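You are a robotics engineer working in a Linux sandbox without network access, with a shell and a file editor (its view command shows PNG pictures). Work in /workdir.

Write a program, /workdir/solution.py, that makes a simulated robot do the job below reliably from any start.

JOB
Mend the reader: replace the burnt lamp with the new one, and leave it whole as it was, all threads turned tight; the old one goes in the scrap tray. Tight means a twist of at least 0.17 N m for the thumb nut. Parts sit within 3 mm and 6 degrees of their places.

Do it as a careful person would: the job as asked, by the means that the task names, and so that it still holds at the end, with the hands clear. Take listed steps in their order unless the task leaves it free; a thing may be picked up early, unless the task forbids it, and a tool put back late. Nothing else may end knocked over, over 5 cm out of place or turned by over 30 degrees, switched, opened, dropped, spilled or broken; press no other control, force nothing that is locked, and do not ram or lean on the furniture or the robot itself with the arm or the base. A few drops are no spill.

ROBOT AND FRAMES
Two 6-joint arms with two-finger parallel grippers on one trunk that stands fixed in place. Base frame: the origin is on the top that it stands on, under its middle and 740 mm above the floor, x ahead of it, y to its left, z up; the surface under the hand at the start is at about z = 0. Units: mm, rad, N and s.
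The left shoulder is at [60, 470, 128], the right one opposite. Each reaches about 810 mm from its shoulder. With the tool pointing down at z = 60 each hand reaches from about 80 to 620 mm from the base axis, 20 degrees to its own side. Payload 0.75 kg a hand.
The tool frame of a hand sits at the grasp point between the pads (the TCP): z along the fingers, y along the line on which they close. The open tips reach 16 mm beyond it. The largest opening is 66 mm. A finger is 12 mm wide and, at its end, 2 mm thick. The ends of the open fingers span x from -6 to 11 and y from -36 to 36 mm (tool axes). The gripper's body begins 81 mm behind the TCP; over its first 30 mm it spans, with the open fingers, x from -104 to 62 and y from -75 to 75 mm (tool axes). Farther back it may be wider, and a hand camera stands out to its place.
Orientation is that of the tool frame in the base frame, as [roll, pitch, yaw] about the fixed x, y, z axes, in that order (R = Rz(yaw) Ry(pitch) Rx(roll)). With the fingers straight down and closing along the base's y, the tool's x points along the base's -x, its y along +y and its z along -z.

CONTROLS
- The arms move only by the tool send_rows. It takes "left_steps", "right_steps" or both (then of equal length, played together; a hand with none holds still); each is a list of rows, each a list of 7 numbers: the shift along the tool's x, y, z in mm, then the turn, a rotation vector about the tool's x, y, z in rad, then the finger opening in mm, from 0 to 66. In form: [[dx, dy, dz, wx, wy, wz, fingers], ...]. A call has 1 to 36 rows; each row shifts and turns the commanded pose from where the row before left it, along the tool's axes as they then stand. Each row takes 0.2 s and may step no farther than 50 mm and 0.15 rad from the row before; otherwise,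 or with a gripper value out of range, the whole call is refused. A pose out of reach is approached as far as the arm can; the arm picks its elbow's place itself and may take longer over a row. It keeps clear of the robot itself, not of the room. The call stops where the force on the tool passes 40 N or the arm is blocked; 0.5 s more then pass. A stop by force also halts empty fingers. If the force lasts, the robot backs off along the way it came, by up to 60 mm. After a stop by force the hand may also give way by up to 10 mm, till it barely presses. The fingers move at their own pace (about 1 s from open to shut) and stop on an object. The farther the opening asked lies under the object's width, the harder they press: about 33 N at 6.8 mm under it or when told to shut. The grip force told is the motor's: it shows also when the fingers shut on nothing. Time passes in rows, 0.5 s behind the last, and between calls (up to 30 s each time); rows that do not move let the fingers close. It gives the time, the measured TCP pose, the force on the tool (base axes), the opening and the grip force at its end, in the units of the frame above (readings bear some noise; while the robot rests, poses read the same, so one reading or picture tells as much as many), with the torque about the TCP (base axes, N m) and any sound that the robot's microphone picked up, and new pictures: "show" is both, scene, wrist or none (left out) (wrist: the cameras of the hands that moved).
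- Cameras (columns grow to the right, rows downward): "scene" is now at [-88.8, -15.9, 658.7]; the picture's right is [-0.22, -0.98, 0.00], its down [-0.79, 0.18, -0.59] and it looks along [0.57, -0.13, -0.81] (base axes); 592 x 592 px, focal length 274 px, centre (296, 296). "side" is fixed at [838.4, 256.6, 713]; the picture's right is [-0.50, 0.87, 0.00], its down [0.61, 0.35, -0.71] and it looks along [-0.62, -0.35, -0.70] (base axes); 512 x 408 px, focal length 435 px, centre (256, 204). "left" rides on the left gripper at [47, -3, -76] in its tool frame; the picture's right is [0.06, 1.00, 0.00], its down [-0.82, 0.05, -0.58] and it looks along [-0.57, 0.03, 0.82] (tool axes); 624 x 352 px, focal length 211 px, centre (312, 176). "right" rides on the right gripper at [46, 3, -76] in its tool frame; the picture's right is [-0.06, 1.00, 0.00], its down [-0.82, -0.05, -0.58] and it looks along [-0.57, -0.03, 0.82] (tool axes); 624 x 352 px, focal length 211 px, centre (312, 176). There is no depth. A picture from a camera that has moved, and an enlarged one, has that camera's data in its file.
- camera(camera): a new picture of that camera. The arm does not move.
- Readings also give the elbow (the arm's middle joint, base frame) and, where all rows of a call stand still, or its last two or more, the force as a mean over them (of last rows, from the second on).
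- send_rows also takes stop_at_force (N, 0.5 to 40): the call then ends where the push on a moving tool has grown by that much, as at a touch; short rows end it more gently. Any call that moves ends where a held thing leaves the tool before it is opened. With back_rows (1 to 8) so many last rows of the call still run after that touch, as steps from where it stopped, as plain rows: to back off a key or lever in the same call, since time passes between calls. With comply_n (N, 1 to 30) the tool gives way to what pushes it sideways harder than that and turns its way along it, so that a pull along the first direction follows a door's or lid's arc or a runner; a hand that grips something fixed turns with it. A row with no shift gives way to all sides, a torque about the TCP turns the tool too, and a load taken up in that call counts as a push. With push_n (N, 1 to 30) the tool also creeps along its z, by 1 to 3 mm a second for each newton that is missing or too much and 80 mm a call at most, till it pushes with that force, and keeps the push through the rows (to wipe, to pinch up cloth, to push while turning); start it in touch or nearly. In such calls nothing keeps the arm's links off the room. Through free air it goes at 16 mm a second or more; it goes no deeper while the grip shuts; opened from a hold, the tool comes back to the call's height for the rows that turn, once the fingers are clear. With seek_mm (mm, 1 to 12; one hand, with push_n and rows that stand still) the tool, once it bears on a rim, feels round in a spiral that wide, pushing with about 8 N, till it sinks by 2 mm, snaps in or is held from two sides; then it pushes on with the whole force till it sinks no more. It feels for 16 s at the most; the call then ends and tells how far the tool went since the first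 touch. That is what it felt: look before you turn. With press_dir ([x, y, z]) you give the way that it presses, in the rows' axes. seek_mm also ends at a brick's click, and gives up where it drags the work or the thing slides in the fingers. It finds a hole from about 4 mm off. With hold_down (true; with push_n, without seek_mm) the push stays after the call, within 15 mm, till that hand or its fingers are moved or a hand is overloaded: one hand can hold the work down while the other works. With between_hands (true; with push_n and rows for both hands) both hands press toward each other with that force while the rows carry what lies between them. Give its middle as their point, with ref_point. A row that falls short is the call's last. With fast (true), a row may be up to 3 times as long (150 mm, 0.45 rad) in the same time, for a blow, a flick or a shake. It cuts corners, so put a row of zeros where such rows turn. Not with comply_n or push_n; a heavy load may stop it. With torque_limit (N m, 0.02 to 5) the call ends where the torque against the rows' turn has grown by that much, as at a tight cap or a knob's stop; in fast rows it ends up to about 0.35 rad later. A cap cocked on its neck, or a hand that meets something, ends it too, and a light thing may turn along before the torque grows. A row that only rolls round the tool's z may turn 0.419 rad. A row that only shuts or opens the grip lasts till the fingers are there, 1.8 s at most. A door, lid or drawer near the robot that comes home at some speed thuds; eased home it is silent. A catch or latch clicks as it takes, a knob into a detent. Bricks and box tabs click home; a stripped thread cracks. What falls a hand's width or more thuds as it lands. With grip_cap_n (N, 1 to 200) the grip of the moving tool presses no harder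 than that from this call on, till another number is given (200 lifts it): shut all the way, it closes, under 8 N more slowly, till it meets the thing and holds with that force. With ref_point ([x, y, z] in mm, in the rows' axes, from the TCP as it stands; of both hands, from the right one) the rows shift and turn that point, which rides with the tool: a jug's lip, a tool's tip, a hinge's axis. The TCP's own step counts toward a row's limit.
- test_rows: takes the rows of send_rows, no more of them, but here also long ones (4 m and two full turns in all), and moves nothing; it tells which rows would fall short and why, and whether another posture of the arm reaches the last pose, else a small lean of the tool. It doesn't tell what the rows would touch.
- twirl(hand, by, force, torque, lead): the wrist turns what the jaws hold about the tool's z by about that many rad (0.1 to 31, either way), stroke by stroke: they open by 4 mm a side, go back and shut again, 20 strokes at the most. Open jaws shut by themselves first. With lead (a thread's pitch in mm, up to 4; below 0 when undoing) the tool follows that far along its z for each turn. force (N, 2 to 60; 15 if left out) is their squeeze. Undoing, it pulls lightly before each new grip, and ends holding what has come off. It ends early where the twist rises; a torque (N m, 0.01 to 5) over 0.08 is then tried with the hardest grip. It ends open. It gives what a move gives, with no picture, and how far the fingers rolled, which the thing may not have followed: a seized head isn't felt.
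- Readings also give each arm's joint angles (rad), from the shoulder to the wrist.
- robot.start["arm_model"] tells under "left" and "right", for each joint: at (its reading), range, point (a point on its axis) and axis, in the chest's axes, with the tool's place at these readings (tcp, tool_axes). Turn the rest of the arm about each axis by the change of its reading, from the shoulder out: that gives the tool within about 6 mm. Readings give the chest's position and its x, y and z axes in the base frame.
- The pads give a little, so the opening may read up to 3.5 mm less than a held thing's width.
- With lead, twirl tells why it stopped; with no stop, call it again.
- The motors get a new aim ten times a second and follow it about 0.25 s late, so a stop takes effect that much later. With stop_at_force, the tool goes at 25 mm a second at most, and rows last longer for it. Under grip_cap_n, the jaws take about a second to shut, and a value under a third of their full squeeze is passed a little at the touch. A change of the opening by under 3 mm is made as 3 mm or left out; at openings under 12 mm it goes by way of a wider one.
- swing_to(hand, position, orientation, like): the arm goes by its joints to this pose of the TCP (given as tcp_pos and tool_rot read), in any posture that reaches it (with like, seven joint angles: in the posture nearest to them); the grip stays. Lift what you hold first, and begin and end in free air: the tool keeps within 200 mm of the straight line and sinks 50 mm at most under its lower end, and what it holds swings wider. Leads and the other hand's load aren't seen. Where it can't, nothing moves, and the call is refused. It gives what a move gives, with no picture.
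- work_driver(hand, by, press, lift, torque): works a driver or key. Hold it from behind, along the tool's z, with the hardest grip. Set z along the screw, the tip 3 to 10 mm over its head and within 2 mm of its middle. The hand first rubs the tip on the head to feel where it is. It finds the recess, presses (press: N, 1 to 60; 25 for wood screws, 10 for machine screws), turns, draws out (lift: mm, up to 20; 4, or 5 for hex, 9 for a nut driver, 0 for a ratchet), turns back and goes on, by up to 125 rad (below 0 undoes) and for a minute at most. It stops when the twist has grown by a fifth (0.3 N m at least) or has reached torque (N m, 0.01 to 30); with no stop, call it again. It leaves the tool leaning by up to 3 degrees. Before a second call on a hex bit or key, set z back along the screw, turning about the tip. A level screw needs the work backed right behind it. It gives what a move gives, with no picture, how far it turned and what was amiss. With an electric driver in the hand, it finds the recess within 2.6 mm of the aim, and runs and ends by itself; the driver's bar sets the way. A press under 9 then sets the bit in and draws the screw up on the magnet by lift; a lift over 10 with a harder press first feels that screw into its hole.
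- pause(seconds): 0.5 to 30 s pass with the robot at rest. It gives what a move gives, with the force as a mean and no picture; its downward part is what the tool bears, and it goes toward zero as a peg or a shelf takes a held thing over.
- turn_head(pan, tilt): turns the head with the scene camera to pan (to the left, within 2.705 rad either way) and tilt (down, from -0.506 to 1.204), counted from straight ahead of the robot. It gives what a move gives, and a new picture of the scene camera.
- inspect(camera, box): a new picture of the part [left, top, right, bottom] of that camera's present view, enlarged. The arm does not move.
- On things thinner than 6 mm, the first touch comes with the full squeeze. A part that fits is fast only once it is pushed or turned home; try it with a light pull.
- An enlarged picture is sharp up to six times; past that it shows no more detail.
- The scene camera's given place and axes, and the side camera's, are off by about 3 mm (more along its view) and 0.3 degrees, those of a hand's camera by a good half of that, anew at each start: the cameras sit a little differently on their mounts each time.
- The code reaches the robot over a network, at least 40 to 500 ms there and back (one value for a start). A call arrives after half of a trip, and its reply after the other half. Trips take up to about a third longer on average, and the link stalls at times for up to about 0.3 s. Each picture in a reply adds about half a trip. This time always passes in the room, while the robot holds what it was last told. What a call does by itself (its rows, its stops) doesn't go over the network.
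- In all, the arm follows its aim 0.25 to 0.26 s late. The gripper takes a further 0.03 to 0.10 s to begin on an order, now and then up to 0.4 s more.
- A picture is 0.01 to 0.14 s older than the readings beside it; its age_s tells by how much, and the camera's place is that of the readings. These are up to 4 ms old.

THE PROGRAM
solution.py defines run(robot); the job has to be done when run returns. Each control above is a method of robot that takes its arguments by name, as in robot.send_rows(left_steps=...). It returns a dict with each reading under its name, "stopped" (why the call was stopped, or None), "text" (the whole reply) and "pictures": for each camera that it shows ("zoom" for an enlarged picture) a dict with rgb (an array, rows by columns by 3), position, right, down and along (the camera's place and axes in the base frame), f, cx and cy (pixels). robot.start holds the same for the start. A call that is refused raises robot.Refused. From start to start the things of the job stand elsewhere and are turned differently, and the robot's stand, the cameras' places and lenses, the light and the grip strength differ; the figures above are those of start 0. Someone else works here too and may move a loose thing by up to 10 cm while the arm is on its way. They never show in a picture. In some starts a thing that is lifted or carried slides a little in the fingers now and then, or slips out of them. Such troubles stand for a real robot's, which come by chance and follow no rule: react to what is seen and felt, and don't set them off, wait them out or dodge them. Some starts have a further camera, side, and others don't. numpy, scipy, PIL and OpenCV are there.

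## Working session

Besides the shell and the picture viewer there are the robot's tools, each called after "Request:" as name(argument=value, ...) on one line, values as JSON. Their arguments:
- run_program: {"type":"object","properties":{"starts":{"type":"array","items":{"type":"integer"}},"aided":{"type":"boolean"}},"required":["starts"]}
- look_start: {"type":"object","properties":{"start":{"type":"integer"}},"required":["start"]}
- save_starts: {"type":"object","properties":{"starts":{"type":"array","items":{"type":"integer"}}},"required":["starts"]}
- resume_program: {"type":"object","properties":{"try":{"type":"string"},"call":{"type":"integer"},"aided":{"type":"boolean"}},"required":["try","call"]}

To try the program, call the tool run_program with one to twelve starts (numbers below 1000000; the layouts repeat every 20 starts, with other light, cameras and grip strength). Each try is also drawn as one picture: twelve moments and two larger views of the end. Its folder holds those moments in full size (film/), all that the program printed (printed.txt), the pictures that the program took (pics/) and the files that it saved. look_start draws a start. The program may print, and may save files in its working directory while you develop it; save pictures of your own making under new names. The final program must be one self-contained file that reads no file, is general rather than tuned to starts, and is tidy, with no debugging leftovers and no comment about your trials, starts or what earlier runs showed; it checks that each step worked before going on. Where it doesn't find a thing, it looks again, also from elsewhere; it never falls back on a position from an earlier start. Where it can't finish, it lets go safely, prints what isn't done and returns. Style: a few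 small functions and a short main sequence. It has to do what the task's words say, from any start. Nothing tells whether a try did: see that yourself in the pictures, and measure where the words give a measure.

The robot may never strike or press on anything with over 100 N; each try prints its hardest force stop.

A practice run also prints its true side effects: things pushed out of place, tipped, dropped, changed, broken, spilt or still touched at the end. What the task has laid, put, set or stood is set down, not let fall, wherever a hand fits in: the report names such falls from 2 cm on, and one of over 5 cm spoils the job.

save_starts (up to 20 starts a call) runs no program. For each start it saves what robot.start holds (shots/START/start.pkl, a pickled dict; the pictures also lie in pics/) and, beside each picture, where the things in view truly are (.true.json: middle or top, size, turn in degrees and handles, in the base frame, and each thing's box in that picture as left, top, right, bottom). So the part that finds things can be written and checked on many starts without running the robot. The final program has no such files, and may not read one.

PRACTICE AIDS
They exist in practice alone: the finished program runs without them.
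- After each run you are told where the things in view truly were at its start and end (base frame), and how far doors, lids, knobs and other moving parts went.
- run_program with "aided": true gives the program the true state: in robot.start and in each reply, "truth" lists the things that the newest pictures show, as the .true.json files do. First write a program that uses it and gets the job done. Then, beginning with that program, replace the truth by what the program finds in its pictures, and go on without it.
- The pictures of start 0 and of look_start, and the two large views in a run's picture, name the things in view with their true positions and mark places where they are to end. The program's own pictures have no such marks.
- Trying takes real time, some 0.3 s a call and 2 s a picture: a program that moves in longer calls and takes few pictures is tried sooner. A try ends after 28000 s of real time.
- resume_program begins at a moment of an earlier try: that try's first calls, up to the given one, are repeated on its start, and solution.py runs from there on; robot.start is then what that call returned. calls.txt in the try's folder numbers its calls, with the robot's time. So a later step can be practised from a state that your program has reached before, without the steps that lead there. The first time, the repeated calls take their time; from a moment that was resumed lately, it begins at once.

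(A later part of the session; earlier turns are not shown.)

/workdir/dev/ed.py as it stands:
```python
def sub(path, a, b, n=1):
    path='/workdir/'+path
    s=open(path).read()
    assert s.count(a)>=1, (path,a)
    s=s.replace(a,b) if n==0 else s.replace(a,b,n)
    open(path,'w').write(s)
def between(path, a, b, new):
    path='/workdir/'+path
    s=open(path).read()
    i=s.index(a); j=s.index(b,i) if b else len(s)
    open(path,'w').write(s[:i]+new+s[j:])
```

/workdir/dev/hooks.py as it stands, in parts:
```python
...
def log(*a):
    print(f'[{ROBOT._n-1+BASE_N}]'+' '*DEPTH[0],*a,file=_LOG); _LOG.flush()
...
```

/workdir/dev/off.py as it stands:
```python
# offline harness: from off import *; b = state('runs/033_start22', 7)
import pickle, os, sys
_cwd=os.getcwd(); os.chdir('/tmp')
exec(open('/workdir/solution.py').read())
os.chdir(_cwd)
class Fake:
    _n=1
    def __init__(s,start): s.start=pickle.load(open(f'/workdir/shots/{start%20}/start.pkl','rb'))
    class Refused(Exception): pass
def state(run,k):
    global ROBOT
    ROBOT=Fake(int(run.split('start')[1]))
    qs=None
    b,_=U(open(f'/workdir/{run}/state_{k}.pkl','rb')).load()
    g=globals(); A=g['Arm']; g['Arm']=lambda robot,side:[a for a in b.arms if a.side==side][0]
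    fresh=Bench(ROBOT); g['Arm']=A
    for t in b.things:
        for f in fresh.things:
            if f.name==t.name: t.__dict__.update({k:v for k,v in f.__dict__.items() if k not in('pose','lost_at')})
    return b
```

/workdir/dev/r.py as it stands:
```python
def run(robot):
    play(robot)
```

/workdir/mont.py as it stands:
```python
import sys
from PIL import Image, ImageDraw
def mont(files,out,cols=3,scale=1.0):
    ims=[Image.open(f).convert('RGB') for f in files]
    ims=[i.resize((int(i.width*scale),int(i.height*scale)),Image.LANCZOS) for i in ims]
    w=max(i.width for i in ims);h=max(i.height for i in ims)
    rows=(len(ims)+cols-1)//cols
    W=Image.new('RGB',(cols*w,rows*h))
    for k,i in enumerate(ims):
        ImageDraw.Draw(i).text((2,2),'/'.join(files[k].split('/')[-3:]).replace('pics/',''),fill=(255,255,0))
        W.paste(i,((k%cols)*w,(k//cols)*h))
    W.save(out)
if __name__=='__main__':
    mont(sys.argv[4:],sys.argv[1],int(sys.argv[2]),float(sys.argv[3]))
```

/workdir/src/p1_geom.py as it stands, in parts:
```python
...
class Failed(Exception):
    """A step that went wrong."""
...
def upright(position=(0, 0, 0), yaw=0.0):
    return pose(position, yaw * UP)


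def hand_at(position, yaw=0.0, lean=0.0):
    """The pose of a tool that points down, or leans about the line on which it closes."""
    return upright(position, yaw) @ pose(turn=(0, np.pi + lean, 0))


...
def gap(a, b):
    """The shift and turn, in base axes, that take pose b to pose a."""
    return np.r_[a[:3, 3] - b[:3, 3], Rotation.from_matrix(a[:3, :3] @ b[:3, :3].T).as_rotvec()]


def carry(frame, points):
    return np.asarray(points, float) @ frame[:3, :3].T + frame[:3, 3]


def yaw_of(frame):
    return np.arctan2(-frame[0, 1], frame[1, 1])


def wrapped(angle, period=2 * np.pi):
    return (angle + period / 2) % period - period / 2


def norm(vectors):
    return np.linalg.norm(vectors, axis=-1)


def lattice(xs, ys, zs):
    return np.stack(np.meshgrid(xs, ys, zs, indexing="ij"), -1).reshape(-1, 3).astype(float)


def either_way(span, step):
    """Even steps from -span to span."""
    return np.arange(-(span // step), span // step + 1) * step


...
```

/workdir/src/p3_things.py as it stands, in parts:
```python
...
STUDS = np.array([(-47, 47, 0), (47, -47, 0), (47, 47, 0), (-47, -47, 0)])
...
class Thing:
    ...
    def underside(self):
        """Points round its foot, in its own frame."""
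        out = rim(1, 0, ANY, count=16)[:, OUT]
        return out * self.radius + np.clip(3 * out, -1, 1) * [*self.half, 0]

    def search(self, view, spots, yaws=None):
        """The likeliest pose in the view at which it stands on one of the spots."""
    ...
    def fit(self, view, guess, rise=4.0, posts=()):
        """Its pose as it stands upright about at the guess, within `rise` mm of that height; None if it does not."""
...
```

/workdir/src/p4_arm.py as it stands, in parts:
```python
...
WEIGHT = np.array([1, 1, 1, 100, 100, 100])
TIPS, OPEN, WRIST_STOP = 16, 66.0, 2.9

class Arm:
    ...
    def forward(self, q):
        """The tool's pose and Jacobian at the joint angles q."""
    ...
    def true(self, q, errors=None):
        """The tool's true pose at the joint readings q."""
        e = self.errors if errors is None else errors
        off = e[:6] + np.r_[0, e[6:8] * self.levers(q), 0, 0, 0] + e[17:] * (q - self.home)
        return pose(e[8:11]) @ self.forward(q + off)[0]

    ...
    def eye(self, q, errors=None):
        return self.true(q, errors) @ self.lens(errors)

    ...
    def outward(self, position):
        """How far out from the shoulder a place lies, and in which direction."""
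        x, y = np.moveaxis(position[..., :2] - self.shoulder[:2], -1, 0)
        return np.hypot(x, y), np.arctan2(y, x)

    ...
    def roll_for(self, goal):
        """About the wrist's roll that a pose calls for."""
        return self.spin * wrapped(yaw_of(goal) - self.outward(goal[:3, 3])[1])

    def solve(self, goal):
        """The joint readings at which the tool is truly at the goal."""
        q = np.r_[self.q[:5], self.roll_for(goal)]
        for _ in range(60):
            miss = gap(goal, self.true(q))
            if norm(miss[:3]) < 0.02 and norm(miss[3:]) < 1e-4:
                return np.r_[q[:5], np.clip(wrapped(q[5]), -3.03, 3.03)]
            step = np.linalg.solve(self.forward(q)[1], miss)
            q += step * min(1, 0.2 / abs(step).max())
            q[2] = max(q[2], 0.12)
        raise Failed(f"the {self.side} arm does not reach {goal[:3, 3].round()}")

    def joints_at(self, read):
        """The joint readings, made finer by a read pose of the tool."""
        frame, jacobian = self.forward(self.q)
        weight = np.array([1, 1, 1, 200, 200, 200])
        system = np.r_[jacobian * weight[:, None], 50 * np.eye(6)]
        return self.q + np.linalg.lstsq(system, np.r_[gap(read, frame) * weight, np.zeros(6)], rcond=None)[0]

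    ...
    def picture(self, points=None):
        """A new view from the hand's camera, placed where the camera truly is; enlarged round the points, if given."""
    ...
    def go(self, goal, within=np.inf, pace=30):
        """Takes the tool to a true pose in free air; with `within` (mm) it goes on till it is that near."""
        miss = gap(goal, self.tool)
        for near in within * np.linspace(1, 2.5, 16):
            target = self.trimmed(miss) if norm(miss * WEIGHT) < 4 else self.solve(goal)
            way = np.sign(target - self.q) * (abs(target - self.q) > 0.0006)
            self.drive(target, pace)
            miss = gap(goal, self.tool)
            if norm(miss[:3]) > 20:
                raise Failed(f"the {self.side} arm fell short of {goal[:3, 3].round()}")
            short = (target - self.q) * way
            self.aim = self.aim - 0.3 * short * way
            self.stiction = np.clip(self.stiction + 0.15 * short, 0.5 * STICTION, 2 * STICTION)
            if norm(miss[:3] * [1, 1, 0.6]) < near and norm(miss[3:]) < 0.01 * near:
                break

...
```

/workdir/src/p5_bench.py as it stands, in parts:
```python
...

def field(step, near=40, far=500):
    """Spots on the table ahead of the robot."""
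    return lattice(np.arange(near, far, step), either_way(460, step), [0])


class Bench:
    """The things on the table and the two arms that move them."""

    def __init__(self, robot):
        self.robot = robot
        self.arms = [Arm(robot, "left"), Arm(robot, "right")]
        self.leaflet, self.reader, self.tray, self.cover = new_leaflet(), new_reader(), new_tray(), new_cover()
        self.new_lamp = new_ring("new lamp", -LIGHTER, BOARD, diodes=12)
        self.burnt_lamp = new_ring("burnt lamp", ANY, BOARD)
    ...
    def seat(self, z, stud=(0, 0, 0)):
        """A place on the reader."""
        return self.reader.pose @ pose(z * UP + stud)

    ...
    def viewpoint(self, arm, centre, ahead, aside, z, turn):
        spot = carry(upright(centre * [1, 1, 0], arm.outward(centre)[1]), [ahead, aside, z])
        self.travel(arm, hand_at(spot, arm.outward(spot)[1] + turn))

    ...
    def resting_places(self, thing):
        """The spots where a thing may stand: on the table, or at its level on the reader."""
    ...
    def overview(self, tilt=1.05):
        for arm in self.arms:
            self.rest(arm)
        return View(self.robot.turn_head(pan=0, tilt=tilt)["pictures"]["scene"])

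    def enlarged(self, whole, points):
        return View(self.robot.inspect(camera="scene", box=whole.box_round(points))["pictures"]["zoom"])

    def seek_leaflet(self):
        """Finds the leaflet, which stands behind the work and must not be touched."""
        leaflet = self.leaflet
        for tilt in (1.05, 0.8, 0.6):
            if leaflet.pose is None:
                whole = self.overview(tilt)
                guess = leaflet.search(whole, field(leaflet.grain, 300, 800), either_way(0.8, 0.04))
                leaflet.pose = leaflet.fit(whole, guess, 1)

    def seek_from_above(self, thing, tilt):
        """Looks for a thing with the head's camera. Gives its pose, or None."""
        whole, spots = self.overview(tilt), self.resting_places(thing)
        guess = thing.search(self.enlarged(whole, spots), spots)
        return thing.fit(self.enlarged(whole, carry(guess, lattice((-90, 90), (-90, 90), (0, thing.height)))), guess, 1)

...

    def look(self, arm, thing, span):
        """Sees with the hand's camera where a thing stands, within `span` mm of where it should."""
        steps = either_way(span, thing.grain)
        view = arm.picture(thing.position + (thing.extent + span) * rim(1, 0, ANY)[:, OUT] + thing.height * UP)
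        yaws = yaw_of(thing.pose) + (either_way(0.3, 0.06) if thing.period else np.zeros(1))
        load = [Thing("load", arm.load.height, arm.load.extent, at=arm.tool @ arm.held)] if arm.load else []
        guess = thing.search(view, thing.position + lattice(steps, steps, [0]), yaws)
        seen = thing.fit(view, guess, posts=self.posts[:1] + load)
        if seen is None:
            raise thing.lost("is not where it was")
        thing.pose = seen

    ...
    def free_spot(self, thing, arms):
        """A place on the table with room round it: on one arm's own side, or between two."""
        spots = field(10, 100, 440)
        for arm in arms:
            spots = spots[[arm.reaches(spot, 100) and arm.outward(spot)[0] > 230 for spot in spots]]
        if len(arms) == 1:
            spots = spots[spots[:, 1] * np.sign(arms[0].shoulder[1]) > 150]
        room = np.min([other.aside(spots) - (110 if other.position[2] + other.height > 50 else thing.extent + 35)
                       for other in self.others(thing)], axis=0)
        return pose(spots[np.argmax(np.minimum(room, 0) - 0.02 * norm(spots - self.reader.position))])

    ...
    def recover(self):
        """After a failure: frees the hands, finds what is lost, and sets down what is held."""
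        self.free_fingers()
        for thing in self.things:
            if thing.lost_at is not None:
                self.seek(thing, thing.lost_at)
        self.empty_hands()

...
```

```bash
cd /workdir && cat > /tmp/e.py <<'EOF'
from ed import sub, between
between('src/p4_arm.py','    def solve(self, goal):','    def joints_at','''    def solve(self, goal):
        """The joint readings at which the tool is truly at the goal. At full stretch it leans a little to get there."""
        q, weight = np.r_[self.q[:5], self.roll_for(goal)], np.array([1, 1, 1, 30, 30, 30])
        for _ in range(60):
            jacobian, miss = self.forward(q)[1] * weight[:, None], gap(goal, self.true(q)) * weight
            step = np.linalg.solve(jacobian, miss)
            if q[2] + step[2] < STRETCHED:
                system = np.r_[jacobian, 1e4 * np.eye(6)[2:3]]
                step = np.linalg.lstsq(system, np.r_[miss, 1e4 * (STRETCHED - q[2])], rcond=None)[0]
            if norm(step) < 1e-5:
                break
            q += step * min(1, 0.2 / abs(step).max())
        if norm(miss) > 2:
            raise Failed(f"the {self.side} arm does not reach {goal[:3, 3].round()}")
        return np.r_[q[:5], np.clip(wrapped(q[5]), -3.03, 3.03)]

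''')
sub('src/p4_arm.py','TIPS, OPEN, WRIST_STOP = 16, 66.0, 2.9','TIPS, OPEN, WRIST_STOP, STRETCHED = 16, 66.0, 2.9, 0.4')
sub('src/p4_arm.py','''        miss = gap(goal, self.tool)
        for near in''','''        goal = self.true(self.solve(goal))
        miss = gap(goal, self.tool)
        for near in''')
between('src/p5_bench.py','def field(','class Bench','''def field(step, near=0, far=500, side=620):
    """Spots on the table ahead of the robot."""
    return lattice(np.arange(near, far, step), either_way(side, step), [0])


''')
sub('src/p5_bench.py','field(leaflet.grain, 300, 800)','field(leaflet.grain, 300, 800, 460)')
sub('src/p5_bench.py','field(10, 100, 440)','field(10, 100, 440, 460)')
between('src/p5_bench.py','    def seek_from_above','    def look(self','''    def seek_from_above(self, thing, spots, tilt):
        """Looks for a thing on the spots with the head's camera. Gives its pose, or None."""
        whole = self.overview(tilt)
        guess = thing.search(self.enlarged(whole, spots), spots)
        return thing.fit(self.enlarged(whole, carry(guess, lattice((-90, 90), (-90, 90), (0, thing.height)))), guess, 1)

    def seek_by_hand(self, thing, spots, centre):
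        """Looks for a thing on the spots with the hands' cameras, from round the centre. Gives its pose, or None."""
        arms = [arm for arm in self.arms if arm.outward(centre)[0] < 700]
        for place in ((0, 0, 210, 0), (60, 80, 210, -0.8), (60, -80, 210, 0.8), (-60, 0, 210, 0)):
            for arm in sorted(arms, key=lambda arm: arm.outward(centre)[0]):
                self.viewpoint(arm, centre, *place)
                guess = thing.search(arm.picture(), spots)
                seen = thing.fit(arm.picture(carry(guess, thing.underside())), guess)
                if seen is not None:
                    return seen

    def seek(self, thing, last, first_span=np.inf):
        """Finds a thing, first within a span of its last pose and then anywhere, with the turn nearest to that pose's."""
        thing.pose, centre = None, last[:3, 3]
        for span, tilt in ((first_span, 1.05), (np.inf, 1.2)):
            spots = self.resting_places(thing)
            spots = spots[norm((spots - centre)[:, :2]) < span]
            seen = self.seek_from_above(thing, spots, tilt)
            seen = self.seek_by_hand(thing, spots, centre) if seen is None else seen
            if seen is not None:
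                turn = wrapped(yaw_of(seen) - yaw_of(last), thing.period or 2 * np.pi)
                thing.pose, thing.lost_at = upright(seen[:3, 3], yaw_of(last) + turn), None
                return
        raise Failed(f"the {thing.name} is nowhere to be seen")

''')
sub('src/p5_bench.py','self.seek(thing, thing.lost_at)','self.seek(thing, thing.lost_at, 160)')
EOF
PYTHONPATH=dev:$PYTHONPATH python3 /tmp/e.py && ./build.sh dev/r.py && cat > /tmp/t.py <<'EOF'
from off import *
import time
for run in ('034_start46','034_start51','034_start44'):
    b=state('runs/'+run,8)
    arm=b.arms[0]
    if run=='034_start46': print([(round(e,2),round(np.linalg.det(arm.forward(np.r_[arm.q[:2],e,arm.q[3:]])[1])/1e6,1)) for e in np.arange(0.1,0.5,0.05)])
    for z in (109,116,124,129,140):
        g=hand_at(b.seat(z,STUDS[1])[:3,3],1.0); t=time.time(); q=arm.solve(g); print(z,q[2].round(3),gap(g,arm.true(q))[:3],np.degrees(gap(g,arm.true(q))[3:]),'%.3f'%(time.time()-t))
EOF
PYTHONPATH=dev:$PYTHONPATH python3 /tmp/t.py; grep STATE runs/034_start4[136]/log.txt | grep "STATE \(5\|10\|12\) "
```

```text
[(np.float64(0.1), np.float64(1.0)), (np.float64(0.15), np.float64(0.4)), (np.float64(0.2), np.float64(-0.0)), (np.float64(0.25), np.float64(-0.4)), (np.float64(0.3), np.float64(-0.6)), (np.float64(0.35), np.float64(-0.6)), (np.float64(0.4), np.float64(-0.5)), (np.float64(0.45), np.float64(-0.3))]
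109 0.492 [0. 0. 0.] [ 0.  0. -0.] 0.006
116 0.438 [0. 0. 0.] [-0. -0. -0.] 0.005
124 0.4 [ 0.02 -0.03  0.01] [0.32 0.22 0.02] 0.005
129 0.4 [ 0.04 -0.06  0.03] [0.71 0.49 0.05] 0.005
140 0.4 [ 0.09 -0.13  0.06] [1.62 1.12 0.11] 0.005
109 0.543 [ 0. -0.  0.] [-0.  0. -0.] 0.005
116 0.497 [ 0. -0.  0.] [-0.  0. -0.] 0.005
124 0.43 [ 0. -0.  0.] [-0.  0. -0.] 0.005
129 0.4 [ 0.01 -0.01  0.01] [ 0.18  0.12 -0.01] 0.005
140 0.4 [ 0.06 -0.09  0.04] [ 1.1   0.76 -0.03] 0.005
109 0.586 [ 0. -0. -0.] [0. 0. 0.] 0.005
116 0.548 [ 0. -0. -0.] [0. 0. 0.] 0.004
124 0.496 [ 0. -0. -0.] [ 0. -0.  0.] 0.005
129 0.458 [ 0. -0. -0.] [0. 0. 0.] 0.005
140 0.4 [ 0.02 -0.03  0.01] [0.41 0.28 0.  ] 0.005
runs/034_start41/log.txt:[392] STATE 5 t 746.4
runs/034_start43/log.txt:[393] STATE 5 t 748.2
runs/034_start43/log.txt:[601] STATE 10 t 1105.3
runs/034_start46/log.txt:[400] STATE 5 t 785.4
runs/034_start46/log.txt:[667] STATE 10 t 1257.5
runs/034_start46/log.txt:[805] STATE 12 t 1517.2
```

```bash
cd /workdir && ls runs/034_start41/pics | grep png | tr '\n' ' '; python3 mont.py /tmp/a.png 3 0.75 $(ls runs/034_start41/fit_04[3-8]*.jpg | head -9); tail -3 runs/034_start41/printed.txt; sed -n 1,5p runs/034_start41/calls.txt
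```

```text
000_left.png 000_right.png 000_scene.png 000_side.png 006_scene.png 007_scene.png 008_zoom.png 009_zoom.png 011_zoom.png 015_left.png 016_zoom.png 020_left.png 021_zoom.png 024_left.png 025_zoom.png 029_left.png 030_zoom.png 033_left.png 034_zoom.png 036_left.png 037_zoom.png 038_zoom.png 046_right.png 047_zoom.png 052_right.png 053_zoom.png 056_right.png 057_zoom.png 061_right.png 062_zoom.png 065_right.png 066_zoom.png 068_right.png 069_zoom.png 074_scene.png 075_zoom.png 076_zoom.png 077_scene.png 078_zoom.png 079_zoom.png 173_zoom.png 268_zoom.png 355_zoom.png 440_zoom.png 444_zoom.png 446_zoom.png 458_scene.png 459_zoom.png 460_zoom.png 464_zoom.png 469_zoom.png 482_scene.png 483_zoom.png 484_zoom.png 487_left.png 488_zoom.png 493_right.png 494_zoom.png 500_left.png 501_zoom.png 507_right.png 508_zoom.png 513_left.png 514_zoom.png 519_right.png 520_zoom.png 526_left.png 527_zoom.png 532_right.png 533_zoom.png 536_scene.png 537_zoom.png 538_zoom.png 541_left.png 542_zoom.png 547_right.png 548_zoom.png 553_left.png 554_zoom.png 560_right.png 561_zoom.png 566_left.png 567_zoom.png 572_right.png 573_zoom.png 578_left.png 579_zoom.png 585_right.png 586_zoom.png 593_scene.png 594_zoom.png 595_zoom.png 598_left.png 599_zoom.png 604_right.png 605_zoom.png 610_left.png 611_zoom.png 616_right.png 617_zoom.png 623_left.png 624_zoom.png 629_right.png 630_zoom.png 635_left.png 636_zoom.png 641_right.png 642_zoom.png 646_scene.png 647_zoom.png 648_zoom.png 651_left.png 652_zoom.png 657_right.png 658_zoom.png 663_left.png 664_zoom.png 669_right.png 670_zoom.png 677_left.png 678_zoom.png 683_right.png 684_zoom.png 689_left.png 690_zoom.png 695_right.png 696_zoom.png 704_scene.png 705_zoom.png 706_zoom.png 709_left.png 710_zoom.png 715_right.png 716_zoom.png 721_left.png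 722_zoom.png 727_right.png 728_zoom.png 733_left.png 734_zoom.png 740_right.png 741_zoom.png 746_left.png 747_zoom.png 752_right.png 753_zoom.png 756_scene.png 757_zoom.png 758_zoom.png 761_left.png 762_zoom.png 767_right.png 768_zoom.png 773_left.png 774_zoom.png 779_right.png 780_zoom.png 785_left.png 786_zoom.png 792_right.png 793_zoom.png 798_left.png 799_zoom.png 804_right.png 805_zoom.png 812_scene.png Trouble: the cover is nowhere to be seen.
Trouble: the cover is nowhere to be seen.
FAILED Failed('gave up: take off the cover')
1 2.8 s send_rows
2 4.6 s send_rows
3 8.0 s send_rows
4 9.7 s send_rows
5 10.9 s turn_head
```

View /tmp/a.png

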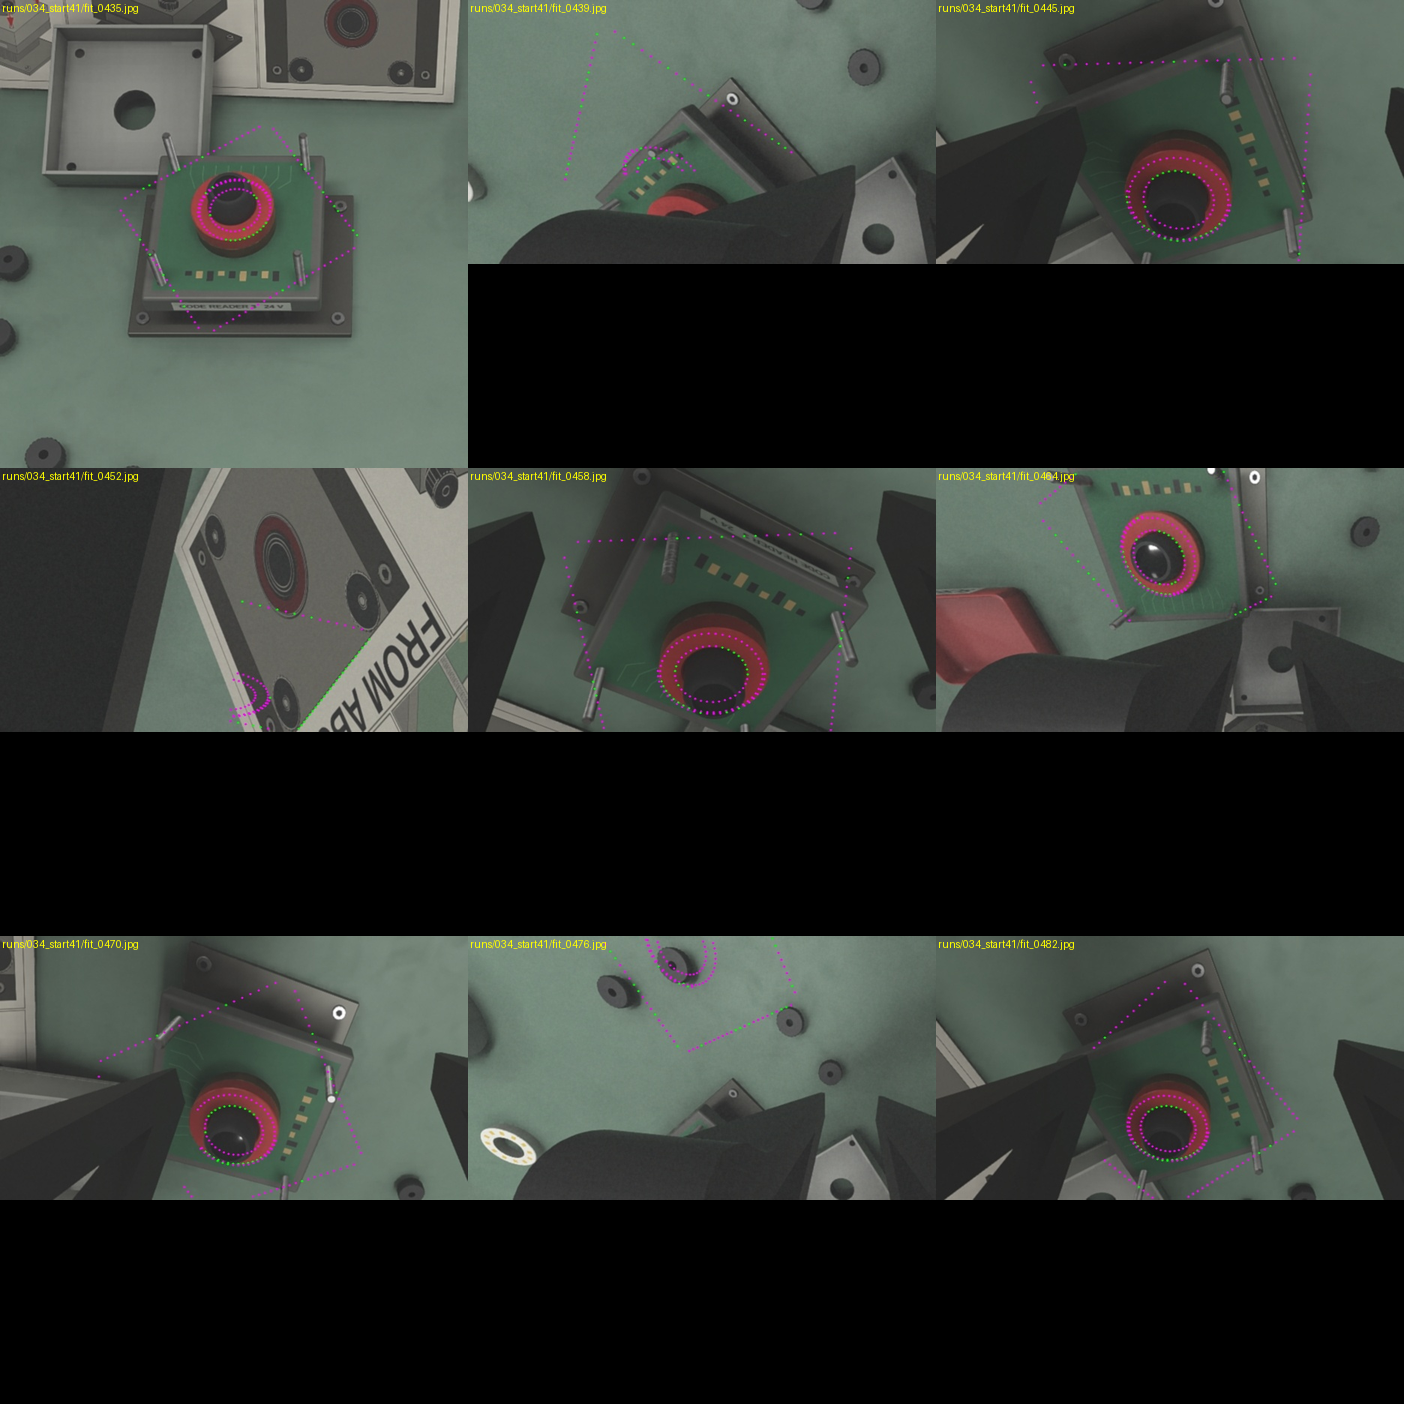

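Request:
run_program(starts=[43,46,42,45,47,49,50,52,53,54,55,56], aided=true)

```text
start 43: the program ran to its end; ended at 2030 s after 1102 calls; force stops 0; side effects: none; picture: runs/035_start43/film.png
truly, at the start (base frame, mm): new lamp middle [130.0, 16.0, 6.0], turned -138.0 degrees; reader cover middle [280.0, 100.0, 81.0], turned -90.0 degrees; thumb nut middle [233.0, 147.0, 95.0], turned -90.0 degrees; thumb nut middle [327.0, 147.0, 95.0], turned -90.0 degrees; thumb nut middle [233.0, 53.0, 95.0], turned -90.0 degrees; thumb nut middle [327.0, 53.0, 95.0], turned -90.0 degrees; scrap top [280.0, -198.0, 4.0], turned 157.0 degrees; leaflet middle [483.0, 101.0, 133.0], turned -89.0 degrees; scrap tray middle [280.0, -198.0, 15.0], turned 157.0 degrees
truly, at the end (base frame, mm): new lamp middle [281.0, 100.0, 64.0], turned -90.0 degrees; reader cover middle [281.0, 100.0, 81.0], turned -90.0 degrees; thumb nut middle [233.0, 147.0, 95.0], turned -156.0 degrees; thumb nut middle [327.0, 147.0, 95.0], turned -155.0 degrees; thumb nut middle [233.0, 53.0, 95.0], turned -111.0 degrees; thumb nut middle [327.0, 53.0, 95.0], turned -141.0 degrees; burnt lamp middle [281.0, -197.0, 10.0], turned -104.0 degrees; scrap top [280.0, -198.0, 4.0], turned 157.0 degrees; scrap tray middle [280.0, -198.0, 15.0], turned 157.0 degrees; leaflet middle [483.0, 101.0, 133.0], turned -89.0 degrees
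Trouble: the thumb nut 4 is not where it was.

start 46: the program ran to its end; ended at 2112 s after 1124 calls; force stops 0; side effects: none; picture: runs/035_start46/film.png
truly, at the start (base frame, mm): new lamp middle [164.0, -62.0, 6.0], turned 50.0 degrees; reader cover middle [330.0, 50.0, 81.0], turned -90.0 degrees; thumb nut middle [283.0, 97.0, 95.0], turned -90.0 degrees; thumb nut middle [377.0, 97.0, 95.0], turned -90.0 degrees; thumb nut middle [283.0, 3.0, 95.0], turned -90.0 degrees; thumb nut middle [377.0, 3.0, 95.0], turned -90.0 degrees; scrap top [416.0, -154.0, 4.0], turned 124.0 degrees; scrap tray middle [416.0, -154.0, 15.0], turned 124.0 degrees; leaflet middle [609.0, 50.0, 133.0], turned -90.0 degrees
truly, at the end (base frame, mm): new lamp middle [331.0, 49.0, 64.0], turned 30.0 degrees; reader cover middle [331.0, 50.0, 81.0], turned -90.0 degrees; thumb nut middle [283.0, 97.0, 95.0], turned -153.0 degrees; thumb nut middle [377.0, 97.0, 95.0], turned -158.0 degrees; thumb nut middle [283.0, 3.0, 95.0], turned -158.0 degrees; thumb nut middle [377.0, 3.0, 95.0], turned -144.0 degrees; burnt lamp middle [424.0, -148.0, 10.0], turned -98.0 degrees; scrap top [416.0, -154.0, 4.0], turned 124.0 degrees; scrap tray middle [416.0, -154.0, 15.0], turned 124.0 degrees

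start 42: the program ran to its end; ended at 2205 s after 1162 calls; force stops 0; side effects: none; picture: runs/035_start42/film.png
truly, at the start (base frame, mm): new lamp middle [373.0, 7.0, 6.0], turned 53.0 degrees; reader cover middle [280.0, 0.0, 81.0], turned -90.0 degrees; thumb nut middle [233.0, 47.0, 95.0], turned -90.0 degrees; thumb nut middle [327.0, 47.0, 95.0], turned -90.0 degrees; thumb nut middle [233.0, -47.0, 95.0], turned -90.0 degrees; thumb nut middle [327.0, -47.0, 95.0], turned -90.0 degrees; scrap top [378.0, -149.0, 4.0], turned 98.0 degrees; scrap tray middle [378.0, -149.0, 15.0], turned 98.0 degrees; leaflet middle [559.0, 0.0, 133.0], turned -90.0 degrees
truly, at the end (base frame, mm): new lamp middle [279.0, 0.0, 64.0], turned -30.0 degrees; reader cover middle [279.0, -1.0, 81.0], turned -90.0 degrees; thumb nut middle [233.0, 47.0, 95.0], turned -163.0 degrees; thumb nut middle [327.0, 47.0, 95.0], turned -155.0 degrees; thumb nut middle [233.0, -47.0, 95.0], turned -145.0 degrees; thumb nut middle [327.0, -47.0, 95.0], turned -178.0 degrees; burnt lamp middle [379.0, -148.0, 10.0], turned -165.0 degrees; scrap top [378.0, -148.0, 4.0], turned 98.0 degrees; scrap tray middle [378.0, -148.0, 15.0], turned 98.0 degrees
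Trouble: the scrap tray is not where it was.

start 45: the program ran to its end; ended at 2002 s after 1119 calls; force stops 0; side effects: none; picture: runs/035_start45/film.png
truly, at the start (base frame, mm): new lamp middle [152.0, -84.0, 6.0], turned 115.0 degrees; reader cover middle [280.0, 50.0, 81.0], turned -90.0 degrees; thumb nut middle [233.0, 97.0, 95.0], turned -90.0 degrees; thumb nut middle [327.0, 97.0, 95.0], turned -90.0 degrees; thumb nut middle [233.0, 3.0, 95.0], turned -90.0 degrees; thumb nut middle [327.0, 3.0, 95.0], turned -90.0 degrees; scrap top [352.0, -135.0, 4.0], turned 33.0 degrees; scrap tray middle [352.0, -135.0, 15.0], turned 33.0 degrees; leaflet middle [559.0, 50.0, 133.0], turned -90.0 degrees
truly, at the end (base frame, mm): new lamp middle [280.0, 50.0, 64.0], turned 120.0 degrees; reader cover middle [281.0, 49.0, 81.0], turned -90.0 degrees; thumb nut middle [233.0, 97.0, 95.0], turned 163.0 degrees; thumb nut middle [327.0, 97.0, 95.0], turned -167.0 degrees; thumb nut middle [233.0, 3.0, 95.0], turned 150.0 degrees; thumb nut middle [327.0, 3.0, 95.0], turned -161.0 degrees; burnt lamp middle [352.0, -135.0, 10.0], turned -60.0 degrees; scrap top [352.0, -135.0, 4.0], turned 33.0 degrees; scrap tray middle [352.0, -135.0, 15.0], turned 33.0 degrees; leaflet middle [559.0, 50.0, 133.0], turned -90.0 degrees

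start 47: the program ran to its end; ended at 2258 s after 1208 calls; force stops 0; side effects: none; picture: runs/035_start47/film.png
truly, at the start (base frame, mm): new lamp middle [128.0, 37.0, 6.0], turned 54.0 degrees; reader cover middle [280.0, 50.0, 81.0], turned -90.0 degrees; thumb nut middle [233.0, 97.0, 95.0], turned -90.0 degrees; thumb nut middle [327.0, 97.0, 95.0], turned -90.0 degrees; thumb nut middle [233.0, 3.0, 95.0], turned -90.0 degrees; thumb nut middle [327.0, 3.0, 95.0], turned -90.0 degrees; scrap top [194.0, -151.0, 4.0], turned 71.0 degrees; scrap tray middle [194.0, -151.0, 15.0], turned 71.0 degrees; leaflet middle [539.0, 2.0, 133.0], turned -88.0 degrees
truly, at the end (base frame, mm): new lamp middle [280.0, 49.0, 64.0], turned 90.0 degrees; reader cover middle [280.0, 49.0, 81.0], turned -90.0 degrees; thumb nut middle [233.0, 97.0, 95.0], turned -156.0 degrees; thumb nut middle [327.0, 97.0, 95.0], turned -146.0 degrees; thumb nut middle [233.0, 3.0, 95.0], turned 30.0 degrees; thumb nut middle [327.0, 3.0, 95.0], turned -158.0 degrees; burnt lamp middle [194.0, -149.0, 10.0], turned -38.0 degrees; scrap top [194.0, -151.0, 4.0], turned 71.0 degrees; scrap tray middle [194.0, -151.0, 15.0], turned 71.0 degrees
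Trouble: the new lamp does not sit in its place.
Trouble: the thumb nut 1 is not where it was.

start 49: the program ran to its end; ended at 2049 s after 1140 calls; force stops 0; side effects: none; picture: runs/035_start49/film.png
truly, at the start (base frame, mm): new lamp middle [159.0, 74.0, 6.0], turned 49.0 degrees; reader cover middle [280.0, 100.0, 81.0], turned -90.0 degrees; thumb nut middle [233.0, 147.0, 95.0], turned -90.0 degrees; thumb nut middle [327.0, 147.0, 95.0], turned -90.0 degrees; thumb nut middle [233.0, 53.0, 95.0], turned -90.0 degrees; thumb nut middle [327.0, 53.0, 95.0], turned -90.0 degrees; scrap top [362.0, -115.0, 4.0], turned -27.0 degrees; scrap tray middle [362.0, -115.0, 15.0], turned -27.0 degrees; leaflet middle [565.0, 93.0, 133.0], turned -91.0 degrees
truly, at the end (base frame, mm): new lamp middle [280.0, 99.0, 64.0], turned 120.0 degrees; reader cover middle [281.0, 99.0, 81.0], turned -90.0 degrees; thumb nut middle [233.0, 147.0, 95.0], turned -168.0 degrees; thumb nut middle [327.0, 147.0, 95.0], turned -161.0 degrees; thumb nut middle [233.0, 53.0, 95.0], turned -152.0 degrees; thumb nut middle [327.0, 53.0, 95.0], turned -158.0 degrees; burnt lamp middle [363.0, -115.0, 10.0], turned -105.0 degrees; scrap top [362.0, -115.0, 4.0], turned -27.0 degrees; scrap tray middle [362.0, -115.0, 15.0], turned -27.0 degrees; leaflet middle [565.0, 93.0, 133.0], turned -91.0 degrees

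start 50: the program ran to its end; ended at 2083 s after 1143 calls; force stops 0; side effects: none; picture: runs/035_start50/film.png
truly, at the start (base frame, mm): new lamp middle [247.0, -95.0, 6.0], turned -48.0 degrees; reader cover middle [280.0, 100.0, 81.0], turned -90.0 degrees; thumb nut middle [233.0, 147.0, 95.0], turned -90.0 degrees; thumb nut middle [327.0, 147.0, 95.0], turned -90.0 degrees; thumb nut middle [233.0, 53.0, 95.0], turned -90.0 degrees; thumb nut middle [327.0, 53.0, 95.0], turned -90.0 degrees; scrap top [370.0, -160.0, 4.0], turned -90.0 degrees; leaflet middle [515.0, 141.0, 133.0], turned -86.0 degrees; scrap tray middle [370.0, -160.0, 15.0], turned -90.0 degrees
truly, at the end (base frame, mm): new lamp middle [280.0, 100.0, 64.0], turned -30.0 degrees; reader cover middle [280.0, 101.0, 81.0], turned -90.0 degrees; thumb nut middle [233.0, 147.0, 95.0], turned -163.0 degrees; thumb nut middle [327.0, 147.0, 95.0], turned 98.0 degrees; thumb nut middle [233.0, 53.0, 95.0], turned -153.0 degrees; thumb nut middle [327.0, 53.0, 95.0], turned -171.0 degrees; burnt lamp middle [373.0, -159.0, 10.0], turned -136.0 degrees; scrap top [370.0, -160.0, 4.0], turned -90.0 degrees; scrap tray middle [370.0, -160.0, 15.0], turned -90.0 degrees; leaflet middle [515.0, 141.0, 133.0], turned -86.0 degrees

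start 52: the program ran to its end; ended at 2237 s after 1117 calls; force stops 0; side effects: none; picture: runs/035_start52/film.png
truly, at the start (base frame, mm): new lamp middle [324.0, 239.0, 6.0], turned 145.0 degrees; reader cover middle [330.0, 100.0, 81.0], turned -90.0 degrees; thumb nut middle [283.0, 147.0, 95.0], turned -90.0 degrees; thumb nut middle [377.0, 147.0, 95.0], turned -90.0 degrees; thumb nut middle [283.0, 53.0, 95.0], turned -90.0 degrees; thumb nut middle [377.0, 53.0, 95.0], turned -90.0 degrees; scrap top [420.0, -160.0, 4.0], turned -90.0 degrees; scrap tray middle [420.0, -160.0, 15.0], turned -90.0 degrees; leaflet middle [571.0, 137.0, 133.0], turned -91.0 degrees
truly, at the end (base frame, mm): new lamp middle [331.0, 100.0, 64.0], turned -30.0 degrees; reader cover middle [331.0, 99.0, 81.0], turned -90.0 degrees; thumb nut middle [283.0, 147.0, 95.0], turned -157.0 degrees; thumb nut middle [377.0, 147.0, 95.0], turned -154.0 degrees; thumb nut middle [283.0, 53.0, 95.0], turned -159.0 degrees; thumb nut middle [377.0, 53.0, 95.0], turned -147.0 degrees; burnt lamp middle [431.0, -159.0, 10.0], turned -150.0 degrees; scrap top [420.0, -160.0, 4.0], turned -90.0 degrees; scrap tray middle [420.0, -160.0, 15.0], turned -90.0 degrees; leaflet middle [571.0, 137.0, 133.0], turned -91.0 degrees

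start 53: the program ran to its end; ended at 2100 s after 1116 calls; force stops 0; side effects: none; picture: runs/035_start53/film.png
truly, at the start (base frame, mm): new lamp middle [183.0, -25.0, 6.0], turned 129.0 degrees; reader cover middle [280.0, 100.0, 81.0], turned -90.0 degrees; thumb nut middle [233.0, 147.0, 95.0], turned -90.0 degrees; thumb nut middle [327.0, 147.0, 95.0], turned -90.0 degrees; thumb nut middle [233.0, 53.0, 95.0], turned -90.0 degrees; thumb nut middle [327.0, 53.0, 95.0], turned -90.0 degrees; scrap top [370.0, -160.0, 4.0], turned -90.0 degrees; leaflet middle [456.0, 175.0, 133.0], turned -90.0 degrees; scrap tray middle [370.0, -160.0, 15.0], turned -90.0 degrees
truly, at the end (base frame, mm): new lamp middle [280.0, 100.0, 64.0], turned 120.0 degrees; reader cover middle [281.0, 99.0, 81.0], turned -90.0 degrees; thumb nut middle [233.0, 147.0, 95.0], turned 179.0 degrees; thumb nut middle [327.0, 147.0, 95.0], turned -116.0 degrees; thumb nut middle [233.0, 53.0, 95.0], turned -169.0 degrees; thumb nut middle [327.0, 53.0, 95.0], turned 23.0 degrees; burnt lamp middle [371.0, -157.0, 10.0], turned -149.0 degrees; scrap top [370.0, -160.0, 4.0], turned -90.0 degrees; leaflet middle [456.0, 175.0, 133.0], turned -90.0 degrees; scrap tray middle [370.0, -160.0, 15.0], turned -90.0 degrees

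start 54: the program ran to its end; ended at 2405 s after 1109 calls; force stops 0; side effects: none; picture: runs/035_start54/film.png
truly, at the start (base frame, mm): new lamp middle [211.0, -111.0, 6.0], turned -21.0 degrees; reader cover middle [280.0, 100.0, 81.0], turned -90.0 degrees; thumb nut middle [233.0, 147.0, 95.0], turned -90.0 degrees; thumb nut middle [327.0, 147.0, 95.0], turned -90.0 degrees; thumb nut middle [233.0, 53.0, 95.0], turned -90.0 degrees; thumb nut middle [327.0, 53.0, 95.0], turned -90.0 degrees; scrap top [351.0, -108.0, 4.0], turned -21.0 degrees; scrap tray middle [351.0, -108.0, 15.0], turned -21.0 degrees; leaflet middle [564.0, 101.0, 133.0], turned -91.0 degrees
truly, at the end (base frame, mm): new lamp middle [281.0, 100.0, 64.0], turned 30.0 degrees; reader cover middle [281.0, 99.0, 81.0], turned -90.0 degrees; thumb nut middle [233.0, 147.0, 95.0], turned -164.0 degrees; thumb nut middle [327.0, 147.0, 95.0], turned 166.0 degrees; thumb nut middle [233.0, 53.0, 95.0], turned -175.0 degrees; thumb nut middle [327.0, 53.0, 95.0], turned -166.0 degrees; burnt lamp middle [352.0, -105.0, 10.0], turned -120.0 degrees; scrap top [351.0, -108.0, 4.0], turned -21.0 degrees; scrap tray middle [351.0, -108.0, 15.0], turned -21.0 degrees; leaflet middle [564.0, 101.0, 133.0], turned -91.0 degrees

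start 55: the program ran to its end; ended at 2195 s after 1148 calls; force stops 0; side effects: none; picture: runs/035_start55/film.png
truly, at the start (base frame, mm): new lamp middle [177.0, 96.0, 6.0], turned -94.0 degrees; reader cover middle [280.0, 100.0, 81.0], turned -90.0 degrees; thumb nut middle [233.0, 147.0, 95.0], turned -90.0 degrees; thumb nut middle [327.0, 147.0, 95.0], turned -90.0 degrees; thumb nut middle [233.0, 53.0, 95.0], turned -90.0 degrees; thumb nut middle [327.0, 53.0, 95.0], turned -90.0 degrees; scrap top [233.0, -148.0, 4.0], turned -103.0 degrees; scrap tray middle [233.0, -148.0, 15.0], turned -103.0 degrees; leaflet middle [528.0, 61.0, 133.0], turned -84.0 degrees
truly, at the end (base frame, mm): new lamp middle [281.0, 100.0, 64.0], turned 0.0 degrees; reader cover middle [280.0, 101.0, 81.0], turned -90.0 degrees; thumb nut middle [233.0, 147.0, 95.0], turned -164.0 degrees; thumb nut middle [327.0, 147.0, 95.0], turned -156.0 degrees; thumb nut middle [233.0, 53.0, 95.0], turned 156.0 degrees; thumb nut middle [327.0, 53.0, 95.0], turned -156.0 degrees; burnt lamp middle [232.0, -148.0, 10.0], turned -60.0 degrees; scrap top [233.0, -148.0, 4.0], turned -103.0 degrees; scrap tray middle [233.0, -148.0, 15.0], turned -103.0 degrees; leaflet middle [528.0, 61.0, 133.0], turned -84.0 degrees

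start 56: the program ran to its end; ended at 2343 s after 1244 calls; force stops 0; side effects: none; picture: runs/035_start56/film.png
truly, at the start (base frame, mm): new lamp middle [112.0, 48.0, 6.0], turned 112.0 degrees; reader cover middle [280.0, 50.0, 81.0], turned -90.0 degrees; thumb nut middle [233.0, 97.0, 95.0], turned -90.0 degrees; thumb nut middle [327.0, 97.0, 95.0], turned -90.0 degrees; thumb nut middle [233.0, 3.0, 95.0], turned -90.0 degrees; thumb nut middle [327.0, 3.0, 95.0], turned -90.0 degrees; scrap top [370.0, -210.0, 4.0], turned -90.0 degrees; leaflet middle [490.0, 110.0, 133.0], turned -91.0 degrees; scrap tray middle [370.0, -210.0, 15.0], turned -90.0 degrees
truly, at the end (base frame, mm): new lamp middle [281.0, 50.0, 64.0], turned 150.0 degrees; reader cover middle [280.0, 51.0, 81.0], turned -90.0 degrees; thumb nut middle [233.0, 97.0, 95.0], turned -165.0 degrees; thumb nut middle [327.0, 97.0, 95.0], turned 163.0 degrees; thumb nut middle [233.0, 3.0, 95.0], turned 122.0 degrees; thumb nut middle [327.0, 3.0, 95.0], turned -145.0 degrees; burnt lamp middle [371.0, -208.0, 10.0], turned -150.0 degrees; scrap top [370.0, -210.0, 4.0], turned -90.0 degrees; scrap tray middle [370.0, -210.0, 15.0], turned -90.0 degrees; leaflet middle [490.0, 110.0, 133.0], turned -91.0 degrees
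```

```bash
cd /workdir; cat > /tmp/t5.py <<'EOF'
import re,sys
for run in sys.argv[1:]:
    txt=open(f'runs/{run}/log.txt').read()
    for sec in txt.split('===== ')[12:20]:
        name=sec.split('\n')[0]
        big=re.findall(r'roll (-\d\.\d\d) q6 (\S+) twist (\S+) z (\S+) w \S+ ?(.*)',sec)
        print(run[9:],name[:2],name[-1],' '.join((f'[{float(q):.1f}:{t}{"!" if s else ""}]' if float(a)<-1 else t) for a,q,t,z,s in big), 'off' if 'comes_off True' in sec else '')
EOF
python3 /tmp/t5.py 035_start53 035_start43 035_start47; grep -h "note:" runs/035*/log.txt | sed 's/^[^:]*://; s/[0-9.]\+/N/g' | sort | uniq -c | sort -rn | head; grep -B6 "!! look" runs/035_start42/log.txt | cut -c1-170;  grep -B12 "!! install" runs/035_start47/log.txt | grep -v " go " | cut -c1-200
```

```text
53 11 1 [-2.9:0.12] [-2.9:0.11] [-2.9:0.11] [-2.9:0.16] [-2.9:0.11] [-2.9:0.03] [-0.5:-0.32!] 0.38 0.43 0.44 0.53 0.51 
53 12 2 [-2.9:0.1] [-2.9:0.08] [-2.9:0.12] [-2.9:0.16] [-2.9:0.07] [-2.9:0.12] [-2.9:0.12] [2.2:-0.23!] 0.3 0.32 0.4 0.41 0.43 0.42 0.46 0.54 0.55 
53 13 3 [-2.9:0.11] [-2.9:0.07] [-2.9:0.09] [-2.9:0.09] [-2.9:0.09] [-2.9:0.13] [-2.9:0.12] [-0.6:-0.29!] 0.35 0.38 0.45 0.47 0.49 0.52 off
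53 14 4 [-2.9:0.1] [-2.9:0.15] [-2.9:0.06] [-2.9:0.05] [-2.9:0.11] [-2.9:0.12] [-0.7:-0.29!] 0.35 0.27 0.32 0.34 0.38 0.47 0.46 0.52 0.54 
53 15 1 0.31 0.24 0.34 0.52 0.55 
53 16 2 0.47 0.45 0.36 0.35 0.3 0.35 0.35 0.56 0.58 
53 17 3 0.38 0.32 0.24 0.27 0.41 0.45 0.6 0.63 
53 18 4 0.51 0.41 0.42 0.38 0.3 0.29 0.29 0.41 0.49 
43 11 1 [-2.9:0.11] [-2.9:0.16] [-2.9:0.1] [-2.9:0.11] [-2.9:0.11] [-2.9:0.15] [-0.6:-0.32!] 0.31 0.39 0.47 0.39 0.49 0.6 
43 12 2 [-2.9:0.03] [-2.9:0.07] [-2.9:0.08] [-2.9:0.07] [-2.9:0.14] [-2.9:0.12] [-0.4:-0.29!] 0.3 0.41 0.44 0.46 0.48 0.42 0.41 0.36 0.3 0.27 0.34 0.49 
43 13 3 [-2.9:0.09] [-2.9:0.11] [-2.9:0.1] [-2.9:0.11] [-2.9:0.14] [-2.9:0.04] [-0.7:-0.31!] 0.33 0.31 0.27 0.28 0.39 0.33 0.46 0.47 0.5 0.55 
43 14 4 [-2.9:0.12] [-2.9:0.1] [-2.9:0.05] [-2.9:0.11] [-2.9:0.1] [-2.9:0.09] [-0.7:-0.34!] 0.3 0.27 0.26 0.3 0.39 0.43 0.39 0.45 0.53 0.56 
43 15 1 0.35 0.28 0.22 0.36 0.45 0.56 0.59 
43 16 2 0.46 0.51 0.52 
43 17 3 0.51 0.44 0.5 
43 18 4 0.56 0.48 
47 11 1 [-2.9:0.08] [-2.9:0.13] [-2.9:0.09] [-2.9:0.05] [-2.9:0.04] [-2.9:0.09] [-0.4:-0.29!] 0.28 0.33 0.37 0.45 0.45 0.51 0.45 0.38 0.36 0.31 0.22 0.37 0.46 0.53 
47 12 2 [2.9:0.11] [2.9:0.11] [2.9:0.1] [2.9:0.1] [2.9:0.11] [2.9:0.07] [0.4:-0.31!] 0.26 0.36 0.38 0.35 0.5 0.47 0.53 
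47 13 3 [-2.9:0.15] [-2.9:0.08] [-2.9:0.05] [-2.9:0.13] [-2.9:0.12] [-2.9:0.11] [-0.5:-0.31!] 0.36 0.42 0.46 0.48 0.57 
47 14 4 [-2.9:0.1] [-2.9:0.12] [-2.9:0.06] [-2.9:0.14] [-2.9:0.06] [-2.9:0.12] [-2.9:0.11] [2.2:-0.33!] 0.37 0.44 0.44 0.5 0.41 0.43 0.38 0.35 0.29 0.26 0.32 0.48 
47 15 1 0.14 0.34 0.45 0.51 0.58 
47 16 2 0.39 0.42 0.37 0.3 0.31 0.43 0.54 0.56 
47 17 3 0.32 0.26 0.26 0.43 0.56 0.58 
47 18 4 0.49 0.56 
     43  stopped in row N (left hand): the torque grew by the amount asked; the commanded pose is now the measured one
      5  stopped in row N (right hand): the torque grew by the amount asked; the commanded pose is now the measured one
[489]   t=960.1 grip right [280.1   6.6  77.7] yaw 89.9 tilt [0.2 0. ] F [-1.3, -1.6, -0.3] T [0.06, -0.06, -0.04] w 54.8 32.7 
[490]   go right [280.1   6.6 126.7] yaw 89.9 tilt [0.2 0. ] None calls 1 miss [0.1 0.6 4.7] [ 0.5 -0.2 -0.1] t=963.5
[491] go right [280.1   6.  145.9] yaw 90.0 tilt [0.4 0.6] None calls 1 miss [-0.3 -0.6  0.6] [-0.   0.   0.1] t=965.6
[492] go right [ 380.5 -145.3  145.9] yaw 8.0 tilt [ 0.1 -0.2] None calls 1 miss [0.1 0.5 1.2] [ 0.2 -0.2 -0.1] t=970.2
[493] go right [ 380.5 -145.3   93.8] yaw 8.0 tilt [ 0.1 -0.2] None calls 1 miss [-0.6 -0.8  1.2] [-0.2 -0.1 -0. ] t=972.1
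[494]  fit share 0.48 score 0.43 [ 390.  -139.7    1.5] yaw -82.4 tilt [0.1 0. ] pic 494
[494]  !! look Failed('the scrap tray is not where it was')
[538]  fit share 0.62 score 0.74 [ 1.5 -0.3 19.9] yaw -120.0 tilt [ 0.3 -0.1] pic 538
[538]  load new lamp 0.6219512195121951 held [ 1.46 -0.35 19.9 ] change [ 0.18  0.92 -0.53] [-0.    0.02 -0.01] TRUE [282.0, 49.0, 125.0] yaw 90.0 tilt 0 est-true [-3.2 -3.   0.3]
[560]  t=1088.0 lowered 1.2 calls 19 left [278.5  45.2  79.1] yaw -90.6 tilt [-0.1  0.7] F [1.1, -1.1, 12.4] T [0.17, 0.46, -0.07] w 54.5 32.0 
[565]   fit share 0.98 score 0.57 [277.8  46.4  58.3] yaw 29.3 tilt [ 0.  -0.2] pic 565
[565]  look new lamp [277.8  46.4  58.3] yaw 36.6 tilt [0. 0.] TRUE [280.0, 49.0, 64.0] yaw 97.0 tilt 0 est-true [-2.2 -2.6  0.3]
[565]  !! install Failed('the new lamp does not sit in its place')
```

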